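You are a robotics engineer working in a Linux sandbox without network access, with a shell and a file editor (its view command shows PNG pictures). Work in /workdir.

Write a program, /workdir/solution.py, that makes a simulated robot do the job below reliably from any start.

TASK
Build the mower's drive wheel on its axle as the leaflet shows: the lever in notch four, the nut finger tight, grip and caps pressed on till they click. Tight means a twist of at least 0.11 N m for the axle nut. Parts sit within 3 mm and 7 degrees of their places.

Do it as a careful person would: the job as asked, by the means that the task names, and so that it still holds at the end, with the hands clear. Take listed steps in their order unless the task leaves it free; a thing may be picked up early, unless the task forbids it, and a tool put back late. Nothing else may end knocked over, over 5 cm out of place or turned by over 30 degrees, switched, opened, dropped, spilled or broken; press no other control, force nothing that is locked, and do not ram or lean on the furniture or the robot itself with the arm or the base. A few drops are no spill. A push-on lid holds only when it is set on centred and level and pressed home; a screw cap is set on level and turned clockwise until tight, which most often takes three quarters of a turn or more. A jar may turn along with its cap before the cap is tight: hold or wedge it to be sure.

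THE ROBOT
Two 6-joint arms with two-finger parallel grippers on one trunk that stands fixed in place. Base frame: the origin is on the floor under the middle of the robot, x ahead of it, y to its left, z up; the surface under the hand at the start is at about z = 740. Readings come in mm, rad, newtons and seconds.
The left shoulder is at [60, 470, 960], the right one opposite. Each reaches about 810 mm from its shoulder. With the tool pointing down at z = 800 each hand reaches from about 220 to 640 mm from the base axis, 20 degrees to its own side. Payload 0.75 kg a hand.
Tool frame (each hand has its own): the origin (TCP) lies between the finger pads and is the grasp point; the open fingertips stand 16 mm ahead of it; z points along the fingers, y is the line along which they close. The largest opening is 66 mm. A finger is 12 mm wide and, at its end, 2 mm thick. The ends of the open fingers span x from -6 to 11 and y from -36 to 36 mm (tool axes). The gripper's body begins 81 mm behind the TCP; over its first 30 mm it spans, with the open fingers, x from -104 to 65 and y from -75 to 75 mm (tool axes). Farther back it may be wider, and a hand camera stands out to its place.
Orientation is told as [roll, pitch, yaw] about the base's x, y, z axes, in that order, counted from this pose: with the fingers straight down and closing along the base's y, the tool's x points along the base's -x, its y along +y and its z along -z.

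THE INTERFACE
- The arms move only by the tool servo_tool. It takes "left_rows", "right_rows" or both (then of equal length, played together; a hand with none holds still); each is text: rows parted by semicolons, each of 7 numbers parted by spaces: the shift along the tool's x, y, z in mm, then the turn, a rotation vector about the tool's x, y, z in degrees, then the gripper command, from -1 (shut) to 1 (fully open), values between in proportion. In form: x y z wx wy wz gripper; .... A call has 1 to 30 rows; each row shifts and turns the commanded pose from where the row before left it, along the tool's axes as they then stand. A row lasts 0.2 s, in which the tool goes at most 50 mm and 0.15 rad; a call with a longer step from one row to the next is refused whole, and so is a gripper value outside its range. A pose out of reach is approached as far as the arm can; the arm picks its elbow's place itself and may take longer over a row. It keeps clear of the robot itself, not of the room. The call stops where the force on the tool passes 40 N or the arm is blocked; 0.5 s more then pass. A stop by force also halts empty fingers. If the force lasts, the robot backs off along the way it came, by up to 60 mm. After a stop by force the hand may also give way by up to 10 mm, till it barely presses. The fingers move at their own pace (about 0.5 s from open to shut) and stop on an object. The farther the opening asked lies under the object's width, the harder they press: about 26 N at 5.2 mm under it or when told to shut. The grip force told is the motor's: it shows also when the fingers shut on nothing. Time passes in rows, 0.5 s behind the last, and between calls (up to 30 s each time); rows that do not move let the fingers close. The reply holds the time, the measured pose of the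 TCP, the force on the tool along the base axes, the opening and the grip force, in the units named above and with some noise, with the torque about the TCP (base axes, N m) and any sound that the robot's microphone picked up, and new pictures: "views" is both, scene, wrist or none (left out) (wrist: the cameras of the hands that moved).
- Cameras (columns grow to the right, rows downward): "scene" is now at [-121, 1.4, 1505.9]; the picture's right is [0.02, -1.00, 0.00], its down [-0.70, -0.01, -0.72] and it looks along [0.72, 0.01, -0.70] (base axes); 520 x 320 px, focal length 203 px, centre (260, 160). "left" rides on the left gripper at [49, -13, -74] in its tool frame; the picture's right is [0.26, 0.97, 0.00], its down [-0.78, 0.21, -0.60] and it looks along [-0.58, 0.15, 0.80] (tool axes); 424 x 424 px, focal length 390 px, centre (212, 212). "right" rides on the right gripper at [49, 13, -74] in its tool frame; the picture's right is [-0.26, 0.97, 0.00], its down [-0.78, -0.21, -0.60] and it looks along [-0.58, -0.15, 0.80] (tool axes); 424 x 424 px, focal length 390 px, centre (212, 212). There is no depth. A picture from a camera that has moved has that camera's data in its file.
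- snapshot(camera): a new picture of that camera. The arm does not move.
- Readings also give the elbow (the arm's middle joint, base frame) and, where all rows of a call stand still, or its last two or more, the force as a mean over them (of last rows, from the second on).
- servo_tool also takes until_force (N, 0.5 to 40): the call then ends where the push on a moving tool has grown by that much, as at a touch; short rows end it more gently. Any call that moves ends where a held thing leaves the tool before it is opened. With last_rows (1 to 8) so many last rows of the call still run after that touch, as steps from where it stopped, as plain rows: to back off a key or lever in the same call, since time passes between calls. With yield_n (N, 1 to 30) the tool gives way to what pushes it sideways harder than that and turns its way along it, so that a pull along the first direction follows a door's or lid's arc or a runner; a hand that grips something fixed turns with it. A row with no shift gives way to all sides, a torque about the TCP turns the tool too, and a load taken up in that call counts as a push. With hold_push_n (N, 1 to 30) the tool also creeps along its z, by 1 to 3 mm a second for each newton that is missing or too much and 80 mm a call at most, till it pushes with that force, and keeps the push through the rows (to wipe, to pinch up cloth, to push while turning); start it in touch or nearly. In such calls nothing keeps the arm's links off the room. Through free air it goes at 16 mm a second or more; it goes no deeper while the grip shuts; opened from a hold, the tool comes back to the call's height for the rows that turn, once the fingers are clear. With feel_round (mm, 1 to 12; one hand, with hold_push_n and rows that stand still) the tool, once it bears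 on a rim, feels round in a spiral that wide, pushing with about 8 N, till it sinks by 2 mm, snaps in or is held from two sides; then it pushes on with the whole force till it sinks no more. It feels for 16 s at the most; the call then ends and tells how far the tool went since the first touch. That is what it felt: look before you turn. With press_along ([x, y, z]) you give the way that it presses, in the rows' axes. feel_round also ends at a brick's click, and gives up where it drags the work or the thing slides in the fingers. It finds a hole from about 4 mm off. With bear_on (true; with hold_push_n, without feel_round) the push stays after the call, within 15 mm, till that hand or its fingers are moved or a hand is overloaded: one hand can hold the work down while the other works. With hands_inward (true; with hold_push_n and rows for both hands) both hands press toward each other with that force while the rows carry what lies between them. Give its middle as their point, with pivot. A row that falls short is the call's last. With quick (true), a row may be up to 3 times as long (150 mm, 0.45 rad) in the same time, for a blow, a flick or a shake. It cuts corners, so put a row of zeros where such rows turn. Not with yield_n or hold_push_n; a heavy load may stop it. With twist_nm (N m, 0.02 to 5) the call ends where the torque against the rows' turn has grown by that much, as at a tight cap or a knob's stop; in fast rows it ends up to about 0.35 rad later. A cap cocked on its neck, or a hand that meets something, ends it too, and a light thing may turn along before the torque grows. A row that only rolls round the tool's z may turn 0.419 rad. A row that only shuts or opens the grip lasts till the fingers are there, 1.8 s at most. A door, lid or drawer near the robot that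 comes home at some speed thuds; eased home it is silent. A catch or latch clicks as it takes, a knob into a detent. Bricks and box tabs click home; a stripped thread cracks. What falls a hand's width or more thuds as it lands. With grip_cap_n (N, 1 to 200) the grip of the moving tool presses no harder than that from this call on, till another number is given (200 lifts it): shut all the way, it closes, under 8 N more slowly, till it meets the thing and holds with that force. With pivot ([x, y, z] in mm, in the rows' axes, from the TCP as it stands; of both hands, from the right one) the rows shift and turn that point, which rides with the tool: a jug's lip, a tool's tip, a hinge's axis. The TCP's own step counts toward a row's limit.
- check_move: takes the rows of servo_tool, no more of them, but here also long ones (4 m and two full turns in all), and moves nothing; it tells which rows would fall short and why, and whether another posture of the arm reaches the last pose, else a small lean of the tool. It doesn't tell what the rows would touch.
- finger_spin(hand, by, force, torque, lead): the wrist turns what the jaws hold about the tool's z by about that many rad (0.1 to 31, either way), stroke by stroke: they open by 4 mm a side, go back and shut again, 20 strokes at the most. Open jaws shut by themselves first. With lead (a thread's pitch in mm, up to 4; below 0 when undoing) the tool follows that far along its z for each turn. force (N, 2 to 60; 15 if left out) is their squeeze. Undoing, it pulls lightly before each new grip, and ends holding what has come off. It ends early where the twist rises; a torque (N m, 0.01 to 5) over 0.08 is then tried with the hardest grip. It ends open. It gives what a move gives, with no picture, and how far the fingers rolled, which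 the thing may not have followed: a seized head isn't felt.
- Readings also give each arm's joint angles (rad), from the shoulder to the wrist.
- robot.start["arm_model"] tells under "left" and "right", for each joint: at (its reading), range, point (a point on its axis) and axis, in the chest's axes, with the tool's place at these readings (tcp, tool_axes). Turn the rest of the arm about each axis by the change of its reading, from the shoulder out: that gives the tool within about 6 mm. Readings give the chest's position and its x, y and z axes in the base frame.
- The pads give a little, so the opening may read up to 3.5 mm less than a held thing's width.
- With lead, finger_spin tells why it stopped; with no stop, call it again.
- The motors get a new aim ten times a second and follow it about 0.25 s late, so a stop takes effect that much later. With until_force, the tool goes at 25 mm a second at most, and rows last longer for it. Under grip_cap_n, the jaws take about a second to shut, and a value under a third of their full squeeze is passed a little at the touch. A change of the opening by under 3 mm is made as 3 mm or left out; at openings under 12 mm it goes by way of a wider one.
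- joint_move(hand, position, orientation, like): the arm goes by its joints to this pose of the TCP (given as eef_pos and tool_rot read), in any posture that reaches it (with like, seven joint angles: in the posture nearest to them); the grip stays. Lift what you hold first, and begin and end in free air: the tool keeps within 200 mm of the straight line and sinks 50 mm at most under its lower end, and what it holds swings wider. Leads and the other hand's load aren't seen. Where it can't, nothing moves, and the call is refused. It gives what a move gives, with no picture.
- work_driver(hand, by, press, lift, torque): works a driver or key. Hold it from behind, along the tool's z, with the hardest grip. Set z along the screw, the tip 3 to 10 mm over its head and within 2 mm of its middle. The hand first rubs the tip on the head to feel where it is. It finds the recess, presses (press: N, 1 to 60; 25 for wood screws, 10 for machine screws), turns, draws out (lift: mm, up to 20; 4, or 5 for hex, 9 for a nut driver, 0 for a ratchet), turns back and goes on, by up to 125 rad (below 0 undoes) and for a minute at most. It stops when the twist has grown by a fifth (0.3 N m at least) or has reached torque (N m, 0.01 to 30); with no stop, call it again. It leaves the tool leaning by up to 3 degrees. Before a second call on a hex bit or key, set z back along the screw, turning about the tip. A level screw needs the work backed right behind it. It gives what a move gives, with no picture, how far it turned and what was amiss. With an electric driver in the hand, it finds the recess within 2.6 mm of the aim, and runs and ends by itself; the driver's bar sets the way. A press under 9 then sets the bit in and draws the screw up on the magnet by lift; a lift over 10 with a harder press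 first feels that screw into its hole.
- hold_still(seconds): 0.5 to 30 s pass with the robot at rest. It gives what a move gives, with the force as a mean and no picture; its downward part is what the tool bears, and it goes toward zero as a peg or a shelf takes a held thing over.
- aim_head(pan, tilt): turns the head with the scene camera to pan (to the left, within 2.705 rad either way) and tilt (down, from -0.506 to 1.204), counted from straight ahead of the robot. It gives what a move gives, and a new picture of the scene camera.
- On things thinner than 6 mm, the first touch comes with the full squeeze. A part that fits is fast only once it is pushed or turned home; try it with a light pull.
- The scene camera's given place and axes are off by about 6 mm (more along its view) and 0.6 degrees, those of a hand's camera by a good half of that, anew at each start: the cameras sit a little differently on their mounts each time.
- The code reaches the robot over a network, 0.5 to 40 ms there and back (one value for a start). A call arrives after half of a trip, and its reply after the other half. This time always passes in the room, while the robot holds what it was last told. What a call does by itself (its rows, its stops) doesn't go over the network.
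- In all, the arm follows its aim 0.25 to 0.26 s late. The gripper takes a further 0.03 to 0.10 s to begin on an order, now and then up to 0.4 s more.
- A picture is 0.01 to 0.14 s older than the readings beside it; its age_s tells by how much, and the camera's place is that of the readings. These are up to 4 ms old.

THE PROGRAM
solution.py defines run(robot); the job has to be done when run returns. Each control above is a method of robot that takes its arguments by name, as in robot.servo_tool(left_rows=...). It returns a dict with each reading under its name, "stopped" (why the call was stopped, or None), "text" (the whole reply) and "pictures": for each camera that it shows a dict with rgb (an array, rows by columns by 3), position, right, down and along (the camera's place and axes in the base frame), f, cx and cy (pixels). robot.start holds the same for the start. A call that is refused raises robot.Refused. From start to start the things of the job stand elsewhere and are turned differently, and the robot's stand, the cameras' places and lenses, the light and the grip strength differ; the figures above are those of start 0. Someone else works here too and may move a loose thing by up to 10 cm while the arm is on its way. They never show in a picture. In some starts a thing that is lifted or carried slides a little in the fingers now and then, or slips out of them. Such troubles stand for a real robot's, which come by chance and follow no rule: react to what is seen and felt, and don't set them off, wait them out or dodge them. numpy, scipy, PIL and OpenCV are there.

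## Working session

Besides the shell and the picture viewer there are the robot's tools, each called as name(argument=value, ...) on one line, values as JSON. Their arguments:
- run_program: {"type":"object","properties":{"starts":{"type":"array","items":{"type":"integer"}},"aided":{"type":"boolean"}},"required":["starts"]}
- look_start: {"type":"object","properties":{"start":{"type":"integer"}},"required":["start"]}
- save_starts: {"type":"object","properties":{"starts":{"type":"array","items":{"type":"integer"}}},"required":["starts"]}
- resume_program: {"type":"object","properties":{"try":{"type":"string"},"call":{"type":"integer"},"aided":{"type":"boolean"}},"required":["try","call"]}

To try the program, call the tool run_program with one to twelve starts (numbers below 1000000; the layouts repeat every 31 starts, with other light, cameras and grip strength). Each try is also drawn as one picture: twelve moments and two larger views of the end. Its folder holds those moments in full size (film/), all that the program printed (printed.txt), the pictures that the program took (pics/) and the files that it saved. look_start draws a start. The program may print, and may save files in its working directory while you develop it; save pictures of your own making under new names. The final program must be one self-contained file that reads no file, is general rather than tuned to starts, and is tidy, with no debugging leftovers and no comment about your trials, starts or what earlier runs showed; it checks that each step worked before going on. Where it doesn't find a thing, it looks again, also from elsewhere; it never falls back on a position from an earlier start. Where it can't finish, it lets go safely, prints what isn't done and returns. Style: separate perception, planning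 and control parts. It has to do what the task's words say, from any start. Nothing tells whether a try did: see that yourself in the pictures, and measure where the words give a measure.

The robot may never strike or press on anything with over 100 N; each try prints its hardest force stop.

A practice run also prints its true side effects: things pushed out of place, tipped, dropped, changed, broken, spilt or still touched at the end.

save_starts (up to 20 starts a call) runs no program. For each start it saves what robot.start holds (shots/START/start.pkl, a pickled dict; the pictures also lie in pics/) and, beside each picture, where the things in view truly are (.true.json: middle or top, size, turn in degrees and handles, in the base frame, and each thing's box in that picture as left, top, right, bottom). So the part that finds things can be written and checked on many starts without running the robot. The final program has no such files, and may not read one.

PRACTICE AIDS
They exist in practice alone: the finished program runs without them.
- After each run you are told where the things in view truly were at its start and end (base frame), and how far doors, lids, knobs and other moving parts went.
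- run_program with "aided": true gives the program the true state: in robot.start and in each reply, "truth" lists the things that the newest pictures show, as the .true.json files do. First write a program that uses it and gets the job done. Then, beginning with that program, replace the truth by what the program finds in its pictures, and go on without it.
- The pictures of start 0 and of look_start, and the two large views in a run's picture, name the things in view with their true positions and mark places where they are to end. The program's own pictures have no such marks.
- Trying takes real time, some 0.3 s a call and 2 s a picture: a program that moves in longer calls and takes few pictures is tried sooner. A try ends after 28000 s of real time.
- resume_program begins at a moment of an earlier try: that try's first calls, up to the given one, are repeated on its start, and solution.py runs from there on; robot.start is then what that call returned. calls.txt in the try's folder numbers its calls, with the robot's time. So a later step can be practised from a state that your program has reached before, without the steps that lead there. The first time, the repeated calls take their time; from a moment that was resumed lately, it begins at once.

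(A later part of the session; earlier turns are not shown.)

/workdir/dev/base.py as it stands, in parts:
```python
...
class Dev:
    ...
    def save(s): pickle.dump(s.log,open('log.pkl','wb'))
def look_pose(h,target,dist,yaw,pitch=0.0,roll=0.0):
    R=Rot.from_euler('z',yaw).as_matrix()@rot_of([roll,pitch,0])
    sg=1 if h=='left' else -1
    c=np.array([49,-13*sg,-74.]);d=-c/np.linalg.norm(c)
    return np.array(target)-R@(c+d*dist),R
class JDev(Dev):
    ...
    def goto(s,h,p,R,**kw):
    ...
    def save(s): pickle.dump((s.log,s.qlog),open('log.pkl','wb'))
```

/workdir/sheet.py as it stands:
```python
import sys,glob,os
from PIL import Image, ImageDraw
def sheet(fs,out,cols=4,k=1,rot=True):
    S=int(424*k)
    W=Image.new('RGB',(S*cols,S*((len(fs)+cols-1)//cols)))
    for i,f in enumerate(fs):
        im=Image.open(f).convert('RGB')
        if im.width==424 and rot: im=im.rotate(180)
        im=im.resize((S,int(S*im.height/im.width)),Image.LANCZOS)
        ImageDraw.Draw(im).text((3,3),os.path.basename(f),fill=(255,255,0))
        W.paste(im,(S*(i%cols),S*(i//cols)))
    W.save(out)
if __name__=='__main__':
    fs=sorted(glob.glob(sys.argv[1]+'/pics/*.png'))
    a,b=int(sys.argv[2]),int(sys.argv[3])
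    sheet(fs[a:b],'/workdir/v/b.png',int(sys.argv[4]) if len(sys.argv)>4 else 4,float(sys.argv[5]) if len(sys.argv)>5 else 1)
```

run_program(starts=[3,6])

```text
start 3: the program ran to its end; ended at 237 s after 222 calls; force stops 0; side effects: none; picture: runs/006_start3/film.png
truly, at the start (base frame, mm): bronze bushing middle [458.0, -300.0, 748.0], turned -77.0 degrees; height lever middle [402.0, -586.0, 753.0], turned 28.0 degrees; dust shield middle [572.0, -351.0, 747.0], turned -67.0 degrees; pinion gear middle [358.0, -471.0, 747.0], turned -13.0 degrees; ball bearing middle [407.0, 55.0, 744.0], turned 113.0 degrees; drive wheel middle [574.0, 174.0, 763.0], turned -175.0 degrees; steel washer middle [300.0, 205.0, 755.0], turned -90.0 degrees; lever grip middle [459.0, -446.0, 751.0], turned 49.0 degrees; axle nut middle [391.0, 99.0, 745.0], turned 167.0 degrees; hub cap middle [594.0, -205.0, 758.0], turned 138.0 degrees; leaflet middle [806.0, -153.0, 873.0], turned -90.0 degrees
truly, at the end (base frame, mm): height lever middle [402.0, -586.0, 753.0], turned 28.0 degrees; dust shield middle [572.0, -351.0, 747.0], turned -67.0 degrees; pinion gear middle [358.0, -471.0, 747.0], turned -13.0 degrees; ball bearing middle [407.0, 55.0, 744.0], turned 113.0 degrees; drive wheel middle [574.0, 174.0, 763.0], turned -175.0 degrees; steel washer middle [300.0, 205.0, 755.0], turned -90.0 degrees; axle nut middle [391.0, 99.0, 745.0], turned 167.0 degrees; hub cap middle [594.0, -205.0, 758.0], turned 138.0 degrees; leaflet middle [806.0, -153.0, 873.0], turned -90.0 degrees

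start 6: the program ran to its end; ended at 235 s after 222 calls; force stops 0; side effects: none; picture: runs/006_start6/film.png
truly, at the start (base frame, mm): height lever middle [497.0, -496.0, 753.0], turned -87.0 degrees; dust shield middle [374.0, -333.0, 747.0], turned 70.0 degrees; bronze washer middle [255.0, -400.0, 755.0], turned -90.0 degrees; pinion gear middle [428.0, -592.0, 747.0], turned -58.0 degrees; ball bearing middle [585.0, -97.0, 744.0], turned -113.0 degrees; ball bearing middle [234.0, 105.0, 744.0], turned 121.0 degrees; spacer sleeve middle [399.0, 16.0, 750.0], turned 153.0 degrees; drive wheel middle [492.0, 206.0, 763.0], turned 144.0 degrees; lever grip middle [492.0, -330.0, 751.0], turned -167.0 degrees; pinion cap middle [274.0, -448.0, 744.0], turned 39.0 degrees; hub cap middle [511.0, -101.0, 758.0], turned -88.0 degrees
truly, at the end (base frame, mm): height lever middle [497.0, -496.0, 753.0], turned -87.0 degrees; dust shield middle [374.0, -333.0, 747.0], turned 70.0 degrees; pinion gear middle [428.0, -592.0, 747.0], turned -58.0 degrees; ball bearing middle [585.0, -97.0, 744.0], turned -113.0 degrees; ball bearing middle [234.0, 105.0, 744.0], turned 121.0 degrees; spacer sleeve middle [399.0, 16.0, 750.0], turned 153.0 degrees; drive wheel middle [492.0, 206.0, 763.0], turned 144.0 degrees; lever grip middle [492.0, -330.0, 751.0], turned -167.0 degrees; hub cap middle [511.0, -101.0, 758.0], turned -88.0 degrees; leaflet middle [760.0, -208.0, 873.0], turned -90.0 degrees
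```

```bash
cd /workdir; cat > dev/an1.py <<'E'
import pickle,sys,numpy as np
np.set_printoptions(precision=1,suppress=True,linewidth=200)
for run in sys.argv[1:]:
    log,ql=pickle.load(open(run+'/log.pkl','rb'))
    ql=ql[2:]
    for j in range(6):
        seg=ql[30*j:30*j+30]
        print('joint',j)
        print(' cmd ',np.array([x[1][j]-seg[0][1][j] for x in seg])*1000)
        print(' meas',np.array([x[2][j]-seg[0][1][j] for x in seg])*1000)
    E=np.array([x[2]-x[1] for x in ql[180:]])*1000
    D=np.array([b[2]-a[2] for a,b in zip(ql[179:],ql[180:])])*1000
    for j in range(6):
        a=E[D[:,j]>3,j];b=E[D[:,j]<-3,j];print(j,a.mean().round(1),a.std().round(1),b.mean().round(1),b.std().round(1))
E
python3 dev/an1.py runs/*_start3 runs/*_start6
```

```text
joint 0
 cmd  [   0.    0.   -4.   -8.  -12.  -16.  -20.  -24.  -28.  -32.  -36.  -40.  -44.  -48.  -50.  -52.  -54.  -56. -156. -156. -146. -136. -126. -116. -106. -105. -104. -103. -102. -100.]
 meas [  -3.1   -3.    -3.1   -5.7   -8.3  -12.6  -17.7  -19.9  -22.3  -26.8  -30.6  -36.4  -40.3  -46.5  -46.6  -49.   -51.8  -53.  -154.1 -154.2 -147.9 -138.1 -127.5 -118.2 -109.  -108.7 -106.5 -106.3
 -105.3 -103.2]
joint 1
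 cmd  [   0.    0.   -4.   -8.  -12.  -16.  -20.  -24.  -28.  -32.  -36.  -40.  -44.  -48.  -50.  -52.  -54.  -56. -116. -116. -106.  -96.  -86.  -76.  -66.  -65.  -64.  -63.  -62.  -60.]
 meas [-10.5 -10.6  -9.3  -9.4  -9.3  -9.3  -9.3 -10.5 -10.1 -11.5 -11.9 -12.8 -14.4 -22.9 -24.5 -25.  -25.4 -26.3 -96.6 -97.  -98.1 -99.  -96.5 -90.4 -77.9 -77.7 -77.7 -77.1 -77.2 -76.1]
joint 2
 cmd  [   0.    0.   -4.   -8.  -12.  -16.  -20.  -24.  -28.  -32.  -36.  -40.  -44.  -48.  -50.  -52.  -54.  -56. -116. -116. -106.  -96.  -86.  -76.  -66.  -65.  -64.  -63.  -62.  -60.]
 meas [   3.3    4.5    5.     4.    -9.7  -12.5  -15.5  -19.8  -24.7  -27.7  -35.7  -39.3  -42.9  -45.8  -47.3  -51.7  -57.4  -56.7 -106.9 -108.1 -108.1  -97.6  -90.8  -80.2  -70.1  -69.9  -63.5  -62.6
  -61.5  -56.2]
joint 3
 cmd  [   0.    0.   -4.   -8.  -12.  -16.  -20.  -24.  -28.  -32.  -36.  -40.  -44.  -48.  -50.  -52.  -54.  -56. -156. -156. -146. -136. -126. -116. -106. -105. -104. -103. -102. -100.]
 meas [  -9.2   -9.2   -9.2  -15.5  -15.5  -15.5  -22.9  -30.3  -30.3  -37.6  -37.6  -43.   -50.3  -50.3  -55.6  -55.6  -55.6  -63.  -162.1 -164.2 -153.7 -142.  -132.6 -122.1 -113.7 -113.7 -113.7 -113.7
 -113.7 -113.7]
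joint 4
 cmd  [   0.    0.   -4.   -8.  -12.  -16.  -20.  -24.  -28.  -32.  -36.  -40.  -44.  -48.  -50.  -52.  -54.  -56. -156. -156. -146. -136. -126. -116. -106. -105. -104. -103. -102. -100.]
 meas [ -10.6   -8.8   -9.2   -9.2  -11.2  -15.   -15.1  -18.2  -18.6  -35.7  -36.1  -35.5  -49.9  -52.4  -51.8  -50.3  -50.9  -52.8 -146.1 -148.1 -149.5 -143.6 -138.6 -125.9 -119.3 -119.8 -117.2 -117.5
 -118.1 -116.4]
joint 5
 cmd  [   0.    0.   -4.   -8.  -12.  -16.  -20.  -24.  -28.  -32.  -36.  -40.  -44.  -48.  -50.  -52.  -54.  -56. -156. -156. -146. -136. -126. -116. -106. -105. -104. -103. -102. -100.]
 meas [   0.2    0.8    0.9   -5.5   -5.4   -8.7  -12.3  -17.5  -25.2  -26.7  -34.2  -34.4  -36.6  -41.8  -41.8  -41.7  -51.2  -51.2 -152.9 -152.7 -147.8 -146.4 -129.4 -124.4 -112.5 -110.2 -110.2 -110.2
 -110.1  -96.5]
0 -4.8 2.6 -0.5 2.6
1 -9.3 9.1 22.3 4.6
2 2.4 6.0 11.9 6.1
3 -8.6 2.3 -3.2 2.5
4 -8.9 4.7 2.0 3.6
5 -2.2 3.9 2.1 3.1
joint 0
 cmd  [   0.    0.   -4.   -8.  -12.  -16.  -20.  -24.  -28.  -32.  -36.  -40.  -44.  -48.  -50.  -52.  -54.  -56. -156. -156. -146. -136. -126. -116. -106. -105. -104. -103. -102. -100.]
 meas [  -1.9   -1.8   -1.8   -3.9   -7.5  -11.7  -16.2  -19.2  -26.5  -29.9  -33.1  -38.7  -43.5  -48.3  -48.2  -48.2  -48.5  -50.9 -151.6 -150.9 -149.2 -135.9 -127.3 -115.3 -107.6 -106.2 -105.9 -104.5
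 -103.  -101.7]
joint 1
 cmd  [   0.    0.   -4.   -8.  -12.  -16.  -20.  -24.  -28.  -32.  -36.  -40.  -44.  -48.  -50.  -52.  -54.  -56. -116. -116. -106.  -96.  -86.  -76.  -66.  -65.  -64.  -63.  -62.  -60.]
 meas [ -6.5  -5.9  -5.7  -5.8  -6.4  -6.7  -6.1  -6.6  -6.5  -7.9 -10.  -11.6 -12.8 -19.7 -20.3 -22.1 -21.8 -29.8 -92.4 -92.6 -92.8 -93.8 -92.7 -90.5 -81.3 -81.2 -81.  -81.2 -76.8 -74.8]
joint 2
 cmd  [   0.    0.   -4.   -8.  -12.  -16.  -20.  -24.  -28.  -32.  -36.  -40.  -44.  -48.  -50.  -52.  -54.  -56. -116. -116. -106.  -96.  -86.  -76.  -66.  -65.  -64.  -63.  -62.  -60.]
 meas [  -3.8   -2.9   -2.8   -2.7   -2.    -2.3   -3.6   -8.7  -12.5  -19.1  -26.5  -28.3  -34.4  -37.8  -37.7  -39.6  -43.9  -46.4  -98.9 -101.1  -97.6  -92.5  -84.   -70.   -66.3  -66.8  -63.7  -62.
  -63.2  -51.2]
joint 3
 cmd  [   0.    0.   -4.   -8.  -12.  -16.  -20.  -24.  -28.  -32.  -36.  -40.  -44.  -48.  -50.  -52.  -54.  -56. -156. -156. -146. -136. -126. -116. -106. -105. -104. -103. -102. -100.]
 meas [  -1.8   -1.8   -1.8   -1.8   -6.   -11.3  -15.5  -18.7  -20.8  -23.9  -28.1  -33.4  -37.7  -42.9  -42.9  -46.1  -46.1  -50.3 -148.6 -149.6 -144.3 -136.9 -129.5 -114.8 -107.4 -107.3 -107.3 -107.3
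 -102.  -102. ]
joint 4
 cmd  [   0.    0.   -4.   -8.  -12.  -16.  -20.  -24.  -28.  -32.  -36.  -40.  -44.  -48.  -50.  -52.  -54.  -56. -156. -156. -146. -136. -126. -116. -106. -105. -104. -103. -102. -100.]
 meas [  -5.9   -6.2   -6.1   -6.1   -8.3  -22.7  -23.   -22.5  -29.6  -29.6  -37.   -36.4  -44.   -48.6  -48.6  -48.6  -57.8  -57.8 -155.5 -158.3 -157.3 -148.8 -137.  -127.9 -113.7 -113.7 -113.9 -114.1
 -112.  -104.9]
joint 5
 cmd  [   0.    0.   -4.   -8.  -12.  -16.  -20.  -24.  -28.  -32.  -36.  -40.  -44.  -48.  -50.  -52.  -54.  -56. -156. -156. -146. -136. -126. -116. -106. -105. -104. -103. -102. -100.]
 meas [  -7.    -7.2   -7.3   -7.3  -14.6  -14.7  -20.9  -28.   -28.   -33.8  -33.8  -41.1  -45.1  -45.1  -52.   -52.1  -52.1  -59.1 -159.6 -159.9 -154.9 -145.9 -132.  -125.  -116.9 -117.  -117.  -110.3
 -110.3 -110.3]
0 -5.9 1.6 -1.0 1.7
1 -11.5 2.2 26.4 2.8
2 4.2 3.8 17.7 4.8
3 -0.2 3.2 5.9 2.4
4 -9.1 3.2 -2.4 3.5
5 -5.3 3.1 -0.9 2.1
```

```bash
cd /workdir; cat > grid.py <<'E'
import sys,cv2,numpy as np
def grid(f,k=2,box=None,step=20,gam=0.8):
    im=cv2.imread(f) if isinstance(f,str) else f
    x0,y0,x1,y1=box or (0,0,im.shape[1],im.shape[0])
    im=(255*(im/255.)**gam).astype('u1')
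    im=cv2.resize(im[y0:y1,x0:x1],None,fx=k,fy=k,interpolation=cv2.INTER_CUBIC)
    for x in range(-(-x0//step)*step,x1,step):
        for y in range(-(-y0//step)*step,y1,step):
            cv2.circle(im,(int((x-x0)*k),int((y-y0)*k)),1,(255,255,0),-1)
        if (x//step)%2==0: cv2.putText(im,str(x),(int((x-x0)*k)-10,10),0,.4,(255,255,255))
    for y in range(-(-y0//step)*step,y1,step):
        if (y//step)%2==0: cv2.putText(im,str(y),(0,int((y-y0)*k)+4),0,.4,(255,255,255))
    return im
E
python3 - <<'E'
import sys; sys.path.insert(0,'/workdir')
from grid import *
P='/workdir/runs/004_start0/pics/'
a=[grid(P+f+'_right.png') for f in('003','004','009','012')]
cv2.imwrite('/workdir/v/b.png',np.vstack([np.hstack(a[:2]),np.hstack(a[2:])]))
E
```

```text
(no output)
```

View /workdir/v/b.png

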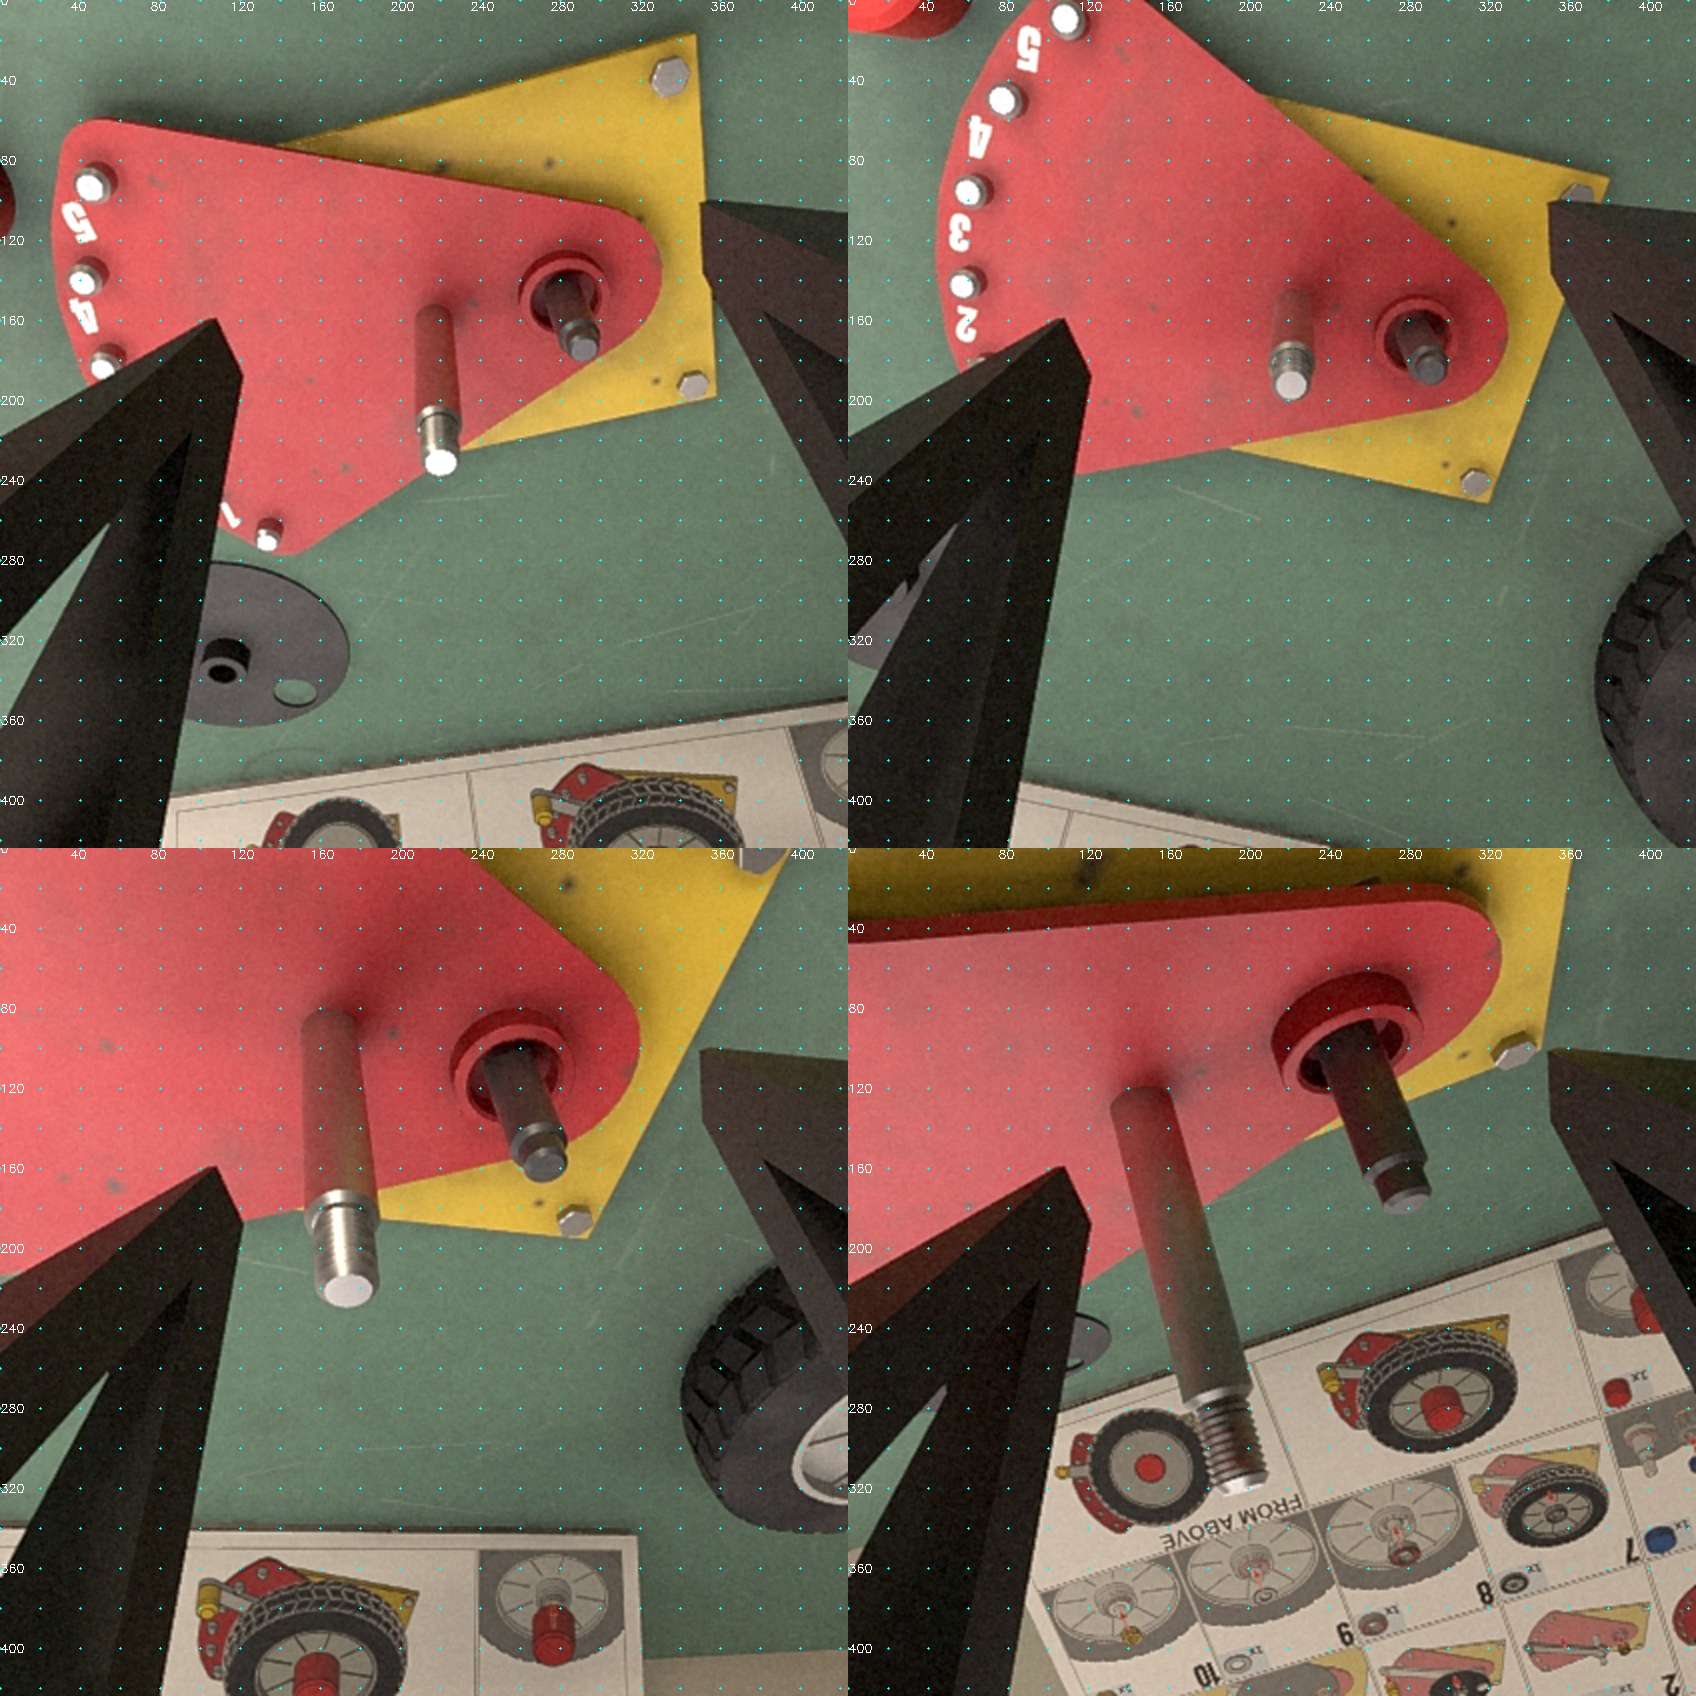

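```bash
cd /workdir; cat dev/base.py > solution.py; cat >> solution.py <<'E'
def run(robot):
    d=JDev(robot)
    T={t['name']:t for t in robot.start['truth']}
    s3=abs(T['drive wheel']['centre'][1]-174)<3
    rng=np.random.default_rng(1)
    d.goto('left',[200,420,950],[0,0,0]);d.goto('right',[200,-420,950],[0,0,0])
    h='right' if s3 else 'left'; sg=1 if s3 else -1
    ax=np.array([449,-167,760.]) if s3 else np.array([551,33,760.])
    d.goto(h,ax+[-120,-sg*80,180],[0,0,sg*.6])
    n=0
    for i in range(400):
        p,R=look_pose(h,ax+[0,-25,20]+rng.normal(size=3)*[20,20,0],rng.uniform(190,330),sg*0.7+rng.uniform(-1.6,1.6),rng.uniform(-.5,.5),rng.uniform(-.25,.25))
        if p[2]<875 or p[0]>620: continue
        if d.goto(h,p,R,views='wrist',hold=2) is not None: n+=1
        if n>=36: break
    if s3:
        for name,dist in (('height lever',230),('dust shield',190),('pinion gear',150),('bronze bushing',150),('lever grip',150),('hub cap',190),('cap',150),('washer',150)):
            c=np.array({'cap':[290,-585,745],'washer':[305,-450,755]}[name] if name not in T else T[name]['centre'],float)
            if name=='hub cap': c+=[-20,0,0]
            d.goto(h,c+[-40,0,140],[0,0,0.2])
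            for yaw,pitch in ((0.2,0.4),(-0.6,0.),(1.0,-0.25)):
                p,R=look_pose(h,c,dist+(20 if pitch<0 else 0),yaw,pitch)
                d.goto(h,p,R,views='wrist',hold=2)
            d.goto(h,c+[-40,0,140],[0,0,0.2])
        d.goto('right',[330,-150,950],[0,0,0])
        d.goto('left',[330,200,960],[0,0,-1.57])
        d.goto('left',[330,110,960],[0,-0.9,-1.57],views='wrist')
        for yaw in (0.8,1.57,2.4,3.0):
            d.goto('right',[330,-150,950],[0,0,yaw]);robot.snapshot(camera='left')
        for g in(0.5,0,-0.5,-1):
            d.g['right']=g;d.goto('right',[330,-150,950],[0,0,3.0],views='wrist',hold=4)
    d.save()
E
```

```text
(no output)
```

run_program(starts=[3,17], aided=true)

```text
start 3: the program ran to its end; ended at 466 s after 116 calls; force stops 0; side effects: none; picture: runs/007_start3/film.png
truly, at the start (base frame, mm): bronze bushing middle [458.0, -300.0, 748.0], turned -77.0 degrees; height lever middle [402.0, -586.0, 753.0], turned 28.0 degrees; dust shield middle [572.0, -351.0, 747.0], turned -67.0 degrees; pinion gear middle [358.0, -471.0, 747.0], turned -13.0 degrees; ball bearing middle [407.0, 55.0, 744.0], turned 113.0 degrees; drive wheel middle [574.0, 174.0, 763.0], turned -175.0 degrees; steel washer middle [300.0, 205.0, 755.0], turned -90.0 degrees; lever grip middle [459.0, -446.0, 751.0], turned 49.0 degrees; axle nut middle [391.0, 99.0, 745.0], turned 167.0 degrees; hub cap middle [594.0, -205.0, 758.0], turned 138.0 degrees; leaflet middle [806.0, -153.0, 873.0], turned -90.0 degrees
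truly, at the end (base frame, mm): bronze bushing middle [458.0, -300.0, 748.0], turned -77.0 degrees; height lever middle [402.0, -586.0, 753.0], turned 28.0 degrees; dust shield middle [572.0, -351.0, 747.0], turned -67.0 degrees; bronze washer middle [305.0, -450.0, 755.0], turned -90.0 degrees; pinion gear middle [358.0, -471.0, 747.0], turned -13.0 degrees; ball bearing middle [329.0, -269.0, 744.0], turned -112.0 degrees; ball bearing middle [407.0, 55.0, 744.0], turned 113.0 degrees; spacer sleeve middle [272.0, -130.0, 750.0], turned -5.0 degrees; drive wheel middle [574.0, 174.0, 763.0], turned -175.0 degrees; lever grip middle [459.0, -446.0, 751.0], turned 49.0 degrees; pinion cap middle [260.0, -652.0, 744.0], turned 96.0 degrees; hub cap middle [594.0, -205.0, 758.0], turned 138.0 degrees
skip [ 553.23251596 -194.37773824  855.55034494] 48.359586388551634 [0.47236506 1.06418713 0.57097108 0.09875396 1.88664595 0.27713842]

start 17: the program ran to its end; ended at 187 s after 45 calls; force stops 0; side effects: none; picture: runs/007_start17/film.png
truly, at the start (base frame, mm): height lever middle [670.0, -217.0, 753.0], turned 4.0 degrees; dust shield middle [465.0, -402.0, 747.0], turned -88.0 degrees; bronze washer middle [405.0, -250.0, 755.0], turned -90.0 degrees; pinion gear middle [468.0, -85.0, 747.0], turned 72.0 degrees; ball bearing middle [397.0, -43.0, 744.0], turned -170.0 degrees; ball bearing middle [412.0, 56.0, 744.0], turned 146.0 degrees; spacer sleeve middle [370.0, 123.0, 750.0], turned -69.0 degrees; drive wheel middle [588.0, 306.0, 763.0], turned -20.0 degrees; lever grip middle [387.0, -112.0, 751.0], turned -88.0 degrees; pinion cap middle [556.0, -375.0, 744.0], turned -50.0 degrees; axle nut middle [358.0, 236.0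, 745.0], turned 177.0 degrees; hub cap middle [666.0, -44.0, 758.0], turned -12.0 degrees
truly, at the end (base frame, mm): bronze bushing middle [560.0, -464.0, 748.0], turned 6.0 degrees; height lever middle [670.0, -217.0, 753.0], turned 4.0 degrees; dust shield middle [465.0, -402.0, 747.0], turned -88.0 degrees; pinion gear middle [468.0, -85.0, 747.0], turned 72.0 degrees; ball bearing middle [397.0, -43.0, 744.0], turned -170.0 degrees; ball bearing middle [412.0, 56.0, 744.0], turned 146.0 degrees; spacer sleeve middle [370.0, 123.0, 750.0], turned -69.0 degrees; drive wheel middle [588.0, 306.0, 763.0], turned -20.0 degrees; lever grip middle [387.0, -112.0, 751.0], turned -88.0 degrees; pinion cap middle [556.0, -375.0, 744.0], turned -50.0 degrees; hub cap middle [666.0, -44.0, 758.0], turned -12.0 degrees; leaflet middle [882.0, -25.0, 873.0], turned -90.0 degrees; sump cover middle [452.0, -664.0, 766.0], turned -90.0 degrees
0.49491782  -5.41782955 902.01521172] 125.43795220726848 [ 0.68331544  1.37619452 -0.16662415  0.30699657  2.09704557  1.22596126]
skip [ 490.55220697 -119.14275609  907.63225441] 170.05075472858857 [ 1.00514803  1.37405104 -0.17480879 -0.20280926  2.05288065  1.83221281]
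skip [407.38128751 -25.28881952 960.589597  ] 69.13469705887242 [ 0.9783433   0.88516953  0.57367342 -0.05133093  1.82853099  0.70079984]
skip [478.05047895 -77.30169807 877.76366053] 106.34408085737103 [ 1.01043128  1.28628022  0.06942881 -0.28339988  1.8585676   1.13192197]
skip [531.29656232  44.8618646  893.82062708] 53.68786647300767 [ 0.6912444   1.15698165  0.23131614  0.12728665  1.81123799 -0.50953369]
skip [512.81310747  58.69547524 955.72532602] 74.51921487590914 [ 0.80320867  1.0235277   0.34118036 -0.18551464  1.98184275 -0.86868273]
skip [441.51362768  16.25482256 955.73635644] 30.925948848806282 [ 0.85369036  1.22772672 -0.14480117  0.05775885  2.07853579  0.44056056]
skip [617.38637106 183.23720246 884.55743066] 59.768737628987026 [ 0.33978529  1.05367088  0.52387652  0.40150103  1.70009981 -1.88095758]
skip [ 510.23430121 -141.30329106  943.91300669] 179.16088894558027 [ 0.97890557  1.09169989  0.29753234 -0.12463794  1.77058712  1.81845604]
skip [468.86045481 -14.3513003  974.15303577] 156.03049027976127 [ 0.88277461  0.92771546  0.57857702 -0.02898771  2.11457709  0.2470972 ]
skip [ 471.39144123 -108.15336479  928.45127608] 98.63745981724534 [ 0.98011237  1.02299935  0.42584582 -0.08378667  1.54741348  1.79413409]
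skip [ 5.10565597e+02 -5.50156298e-01  9.57469446e+02] 111.10190098328813 [0.68766835 1.16614654 0.11056717 0.36881175 2.07481403 0.88754081]
skip [470.60115106  34.43034485 887.64080135] 24.813622405593854 [ 0.95395059  1.19583763  0.21247424 -0.42949666  1.85942624 -1.03089638]
skip [ 505.99252306  -58.09756918 1000.14308887] 137.2658838562903 [ 0.75725338  1.2493813  -0.18154236  0.36203362  2.08286552  1.57766964]
skip [441.3325679  -19.35579688 967.21625258] 98.81817843618076 [ 0.91989747  1.24073878 -0.12456666 -0.0339227   2.26145871  0.64794064]
skip [536.19269017  40.76265263 898.40908026] 78.9092890357853 [ 0.83784418  1.08181533  0.41603162 -0.30323286  1.79528546 -1.38489722]
skip [430.45774525   5.12346042 982.01392398] 78.67453458196023 [ 0.94426229  1.23239076 -0.17063277 -0.14949961  2.30289598  0.11395644]
skip [523.87590591  15.9968263  951.51993591] 130.64157841405736 [ 0.81790641  1.00214944  0.44595747 -0.11223665  1.99902731 -0.48786336]
```

```bash
cd /workdir; ls runs; ls runs/007_start3/pics/*.png | wc -l;  python3 sheet.py runs/007_start3 39 80 6 0.75
```

```text
002_start1
003_start0
004_start0
006_start3
006_start6
007_start17
007_start3
71
```

View /workdir/v/b.png

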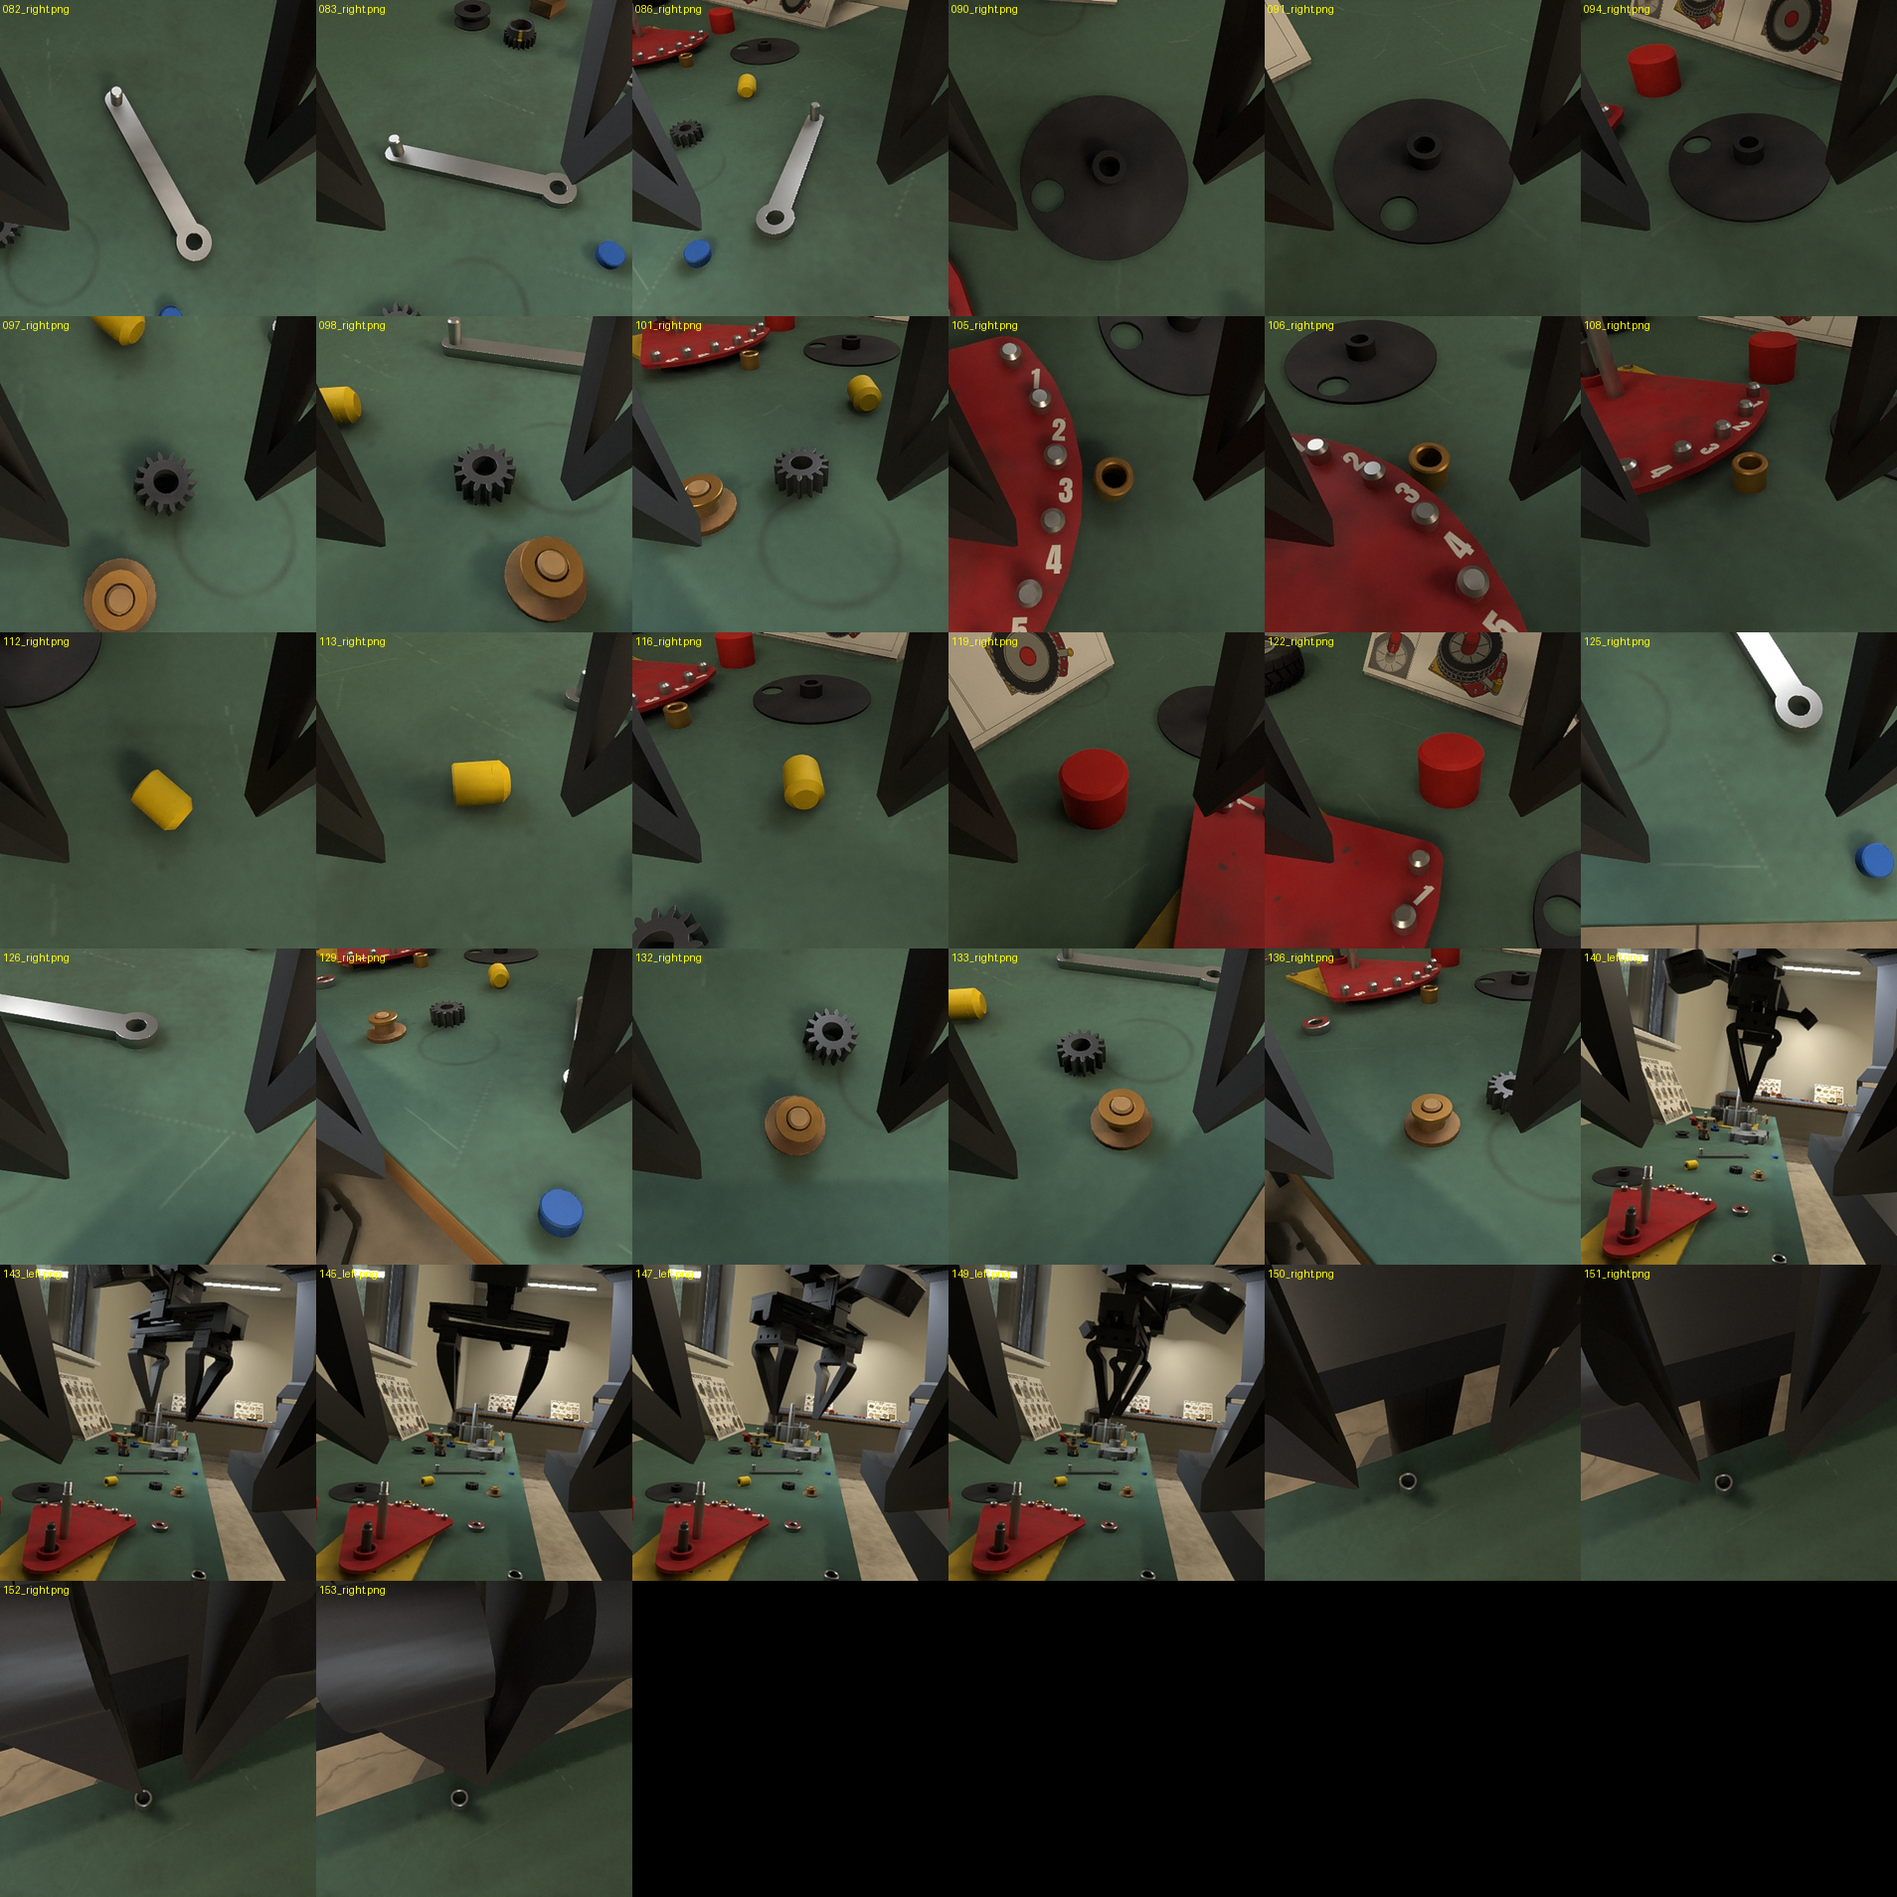

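```bash
cd /workdir
python3 - <<'E'
import sys; sys.path.insert(0,'/workdir')
from grid import *
P='/workdir/runs/007_start3/pics/'
a=[cv2.resize(cv2.rotate((255*(cv2.imread(P+f+'_left.png')/255.)**.55).astype('u1'),cv2.ROTATE_180)[0:230,70:370],None,fx=2.6,fy=2.6,interpolation=cv2.INTER_CUBIC) for f in('140','145')]
cv2.imwrite('/workdir/v/b.png',np.hstack(a))
E
```

```text
(no output)
```

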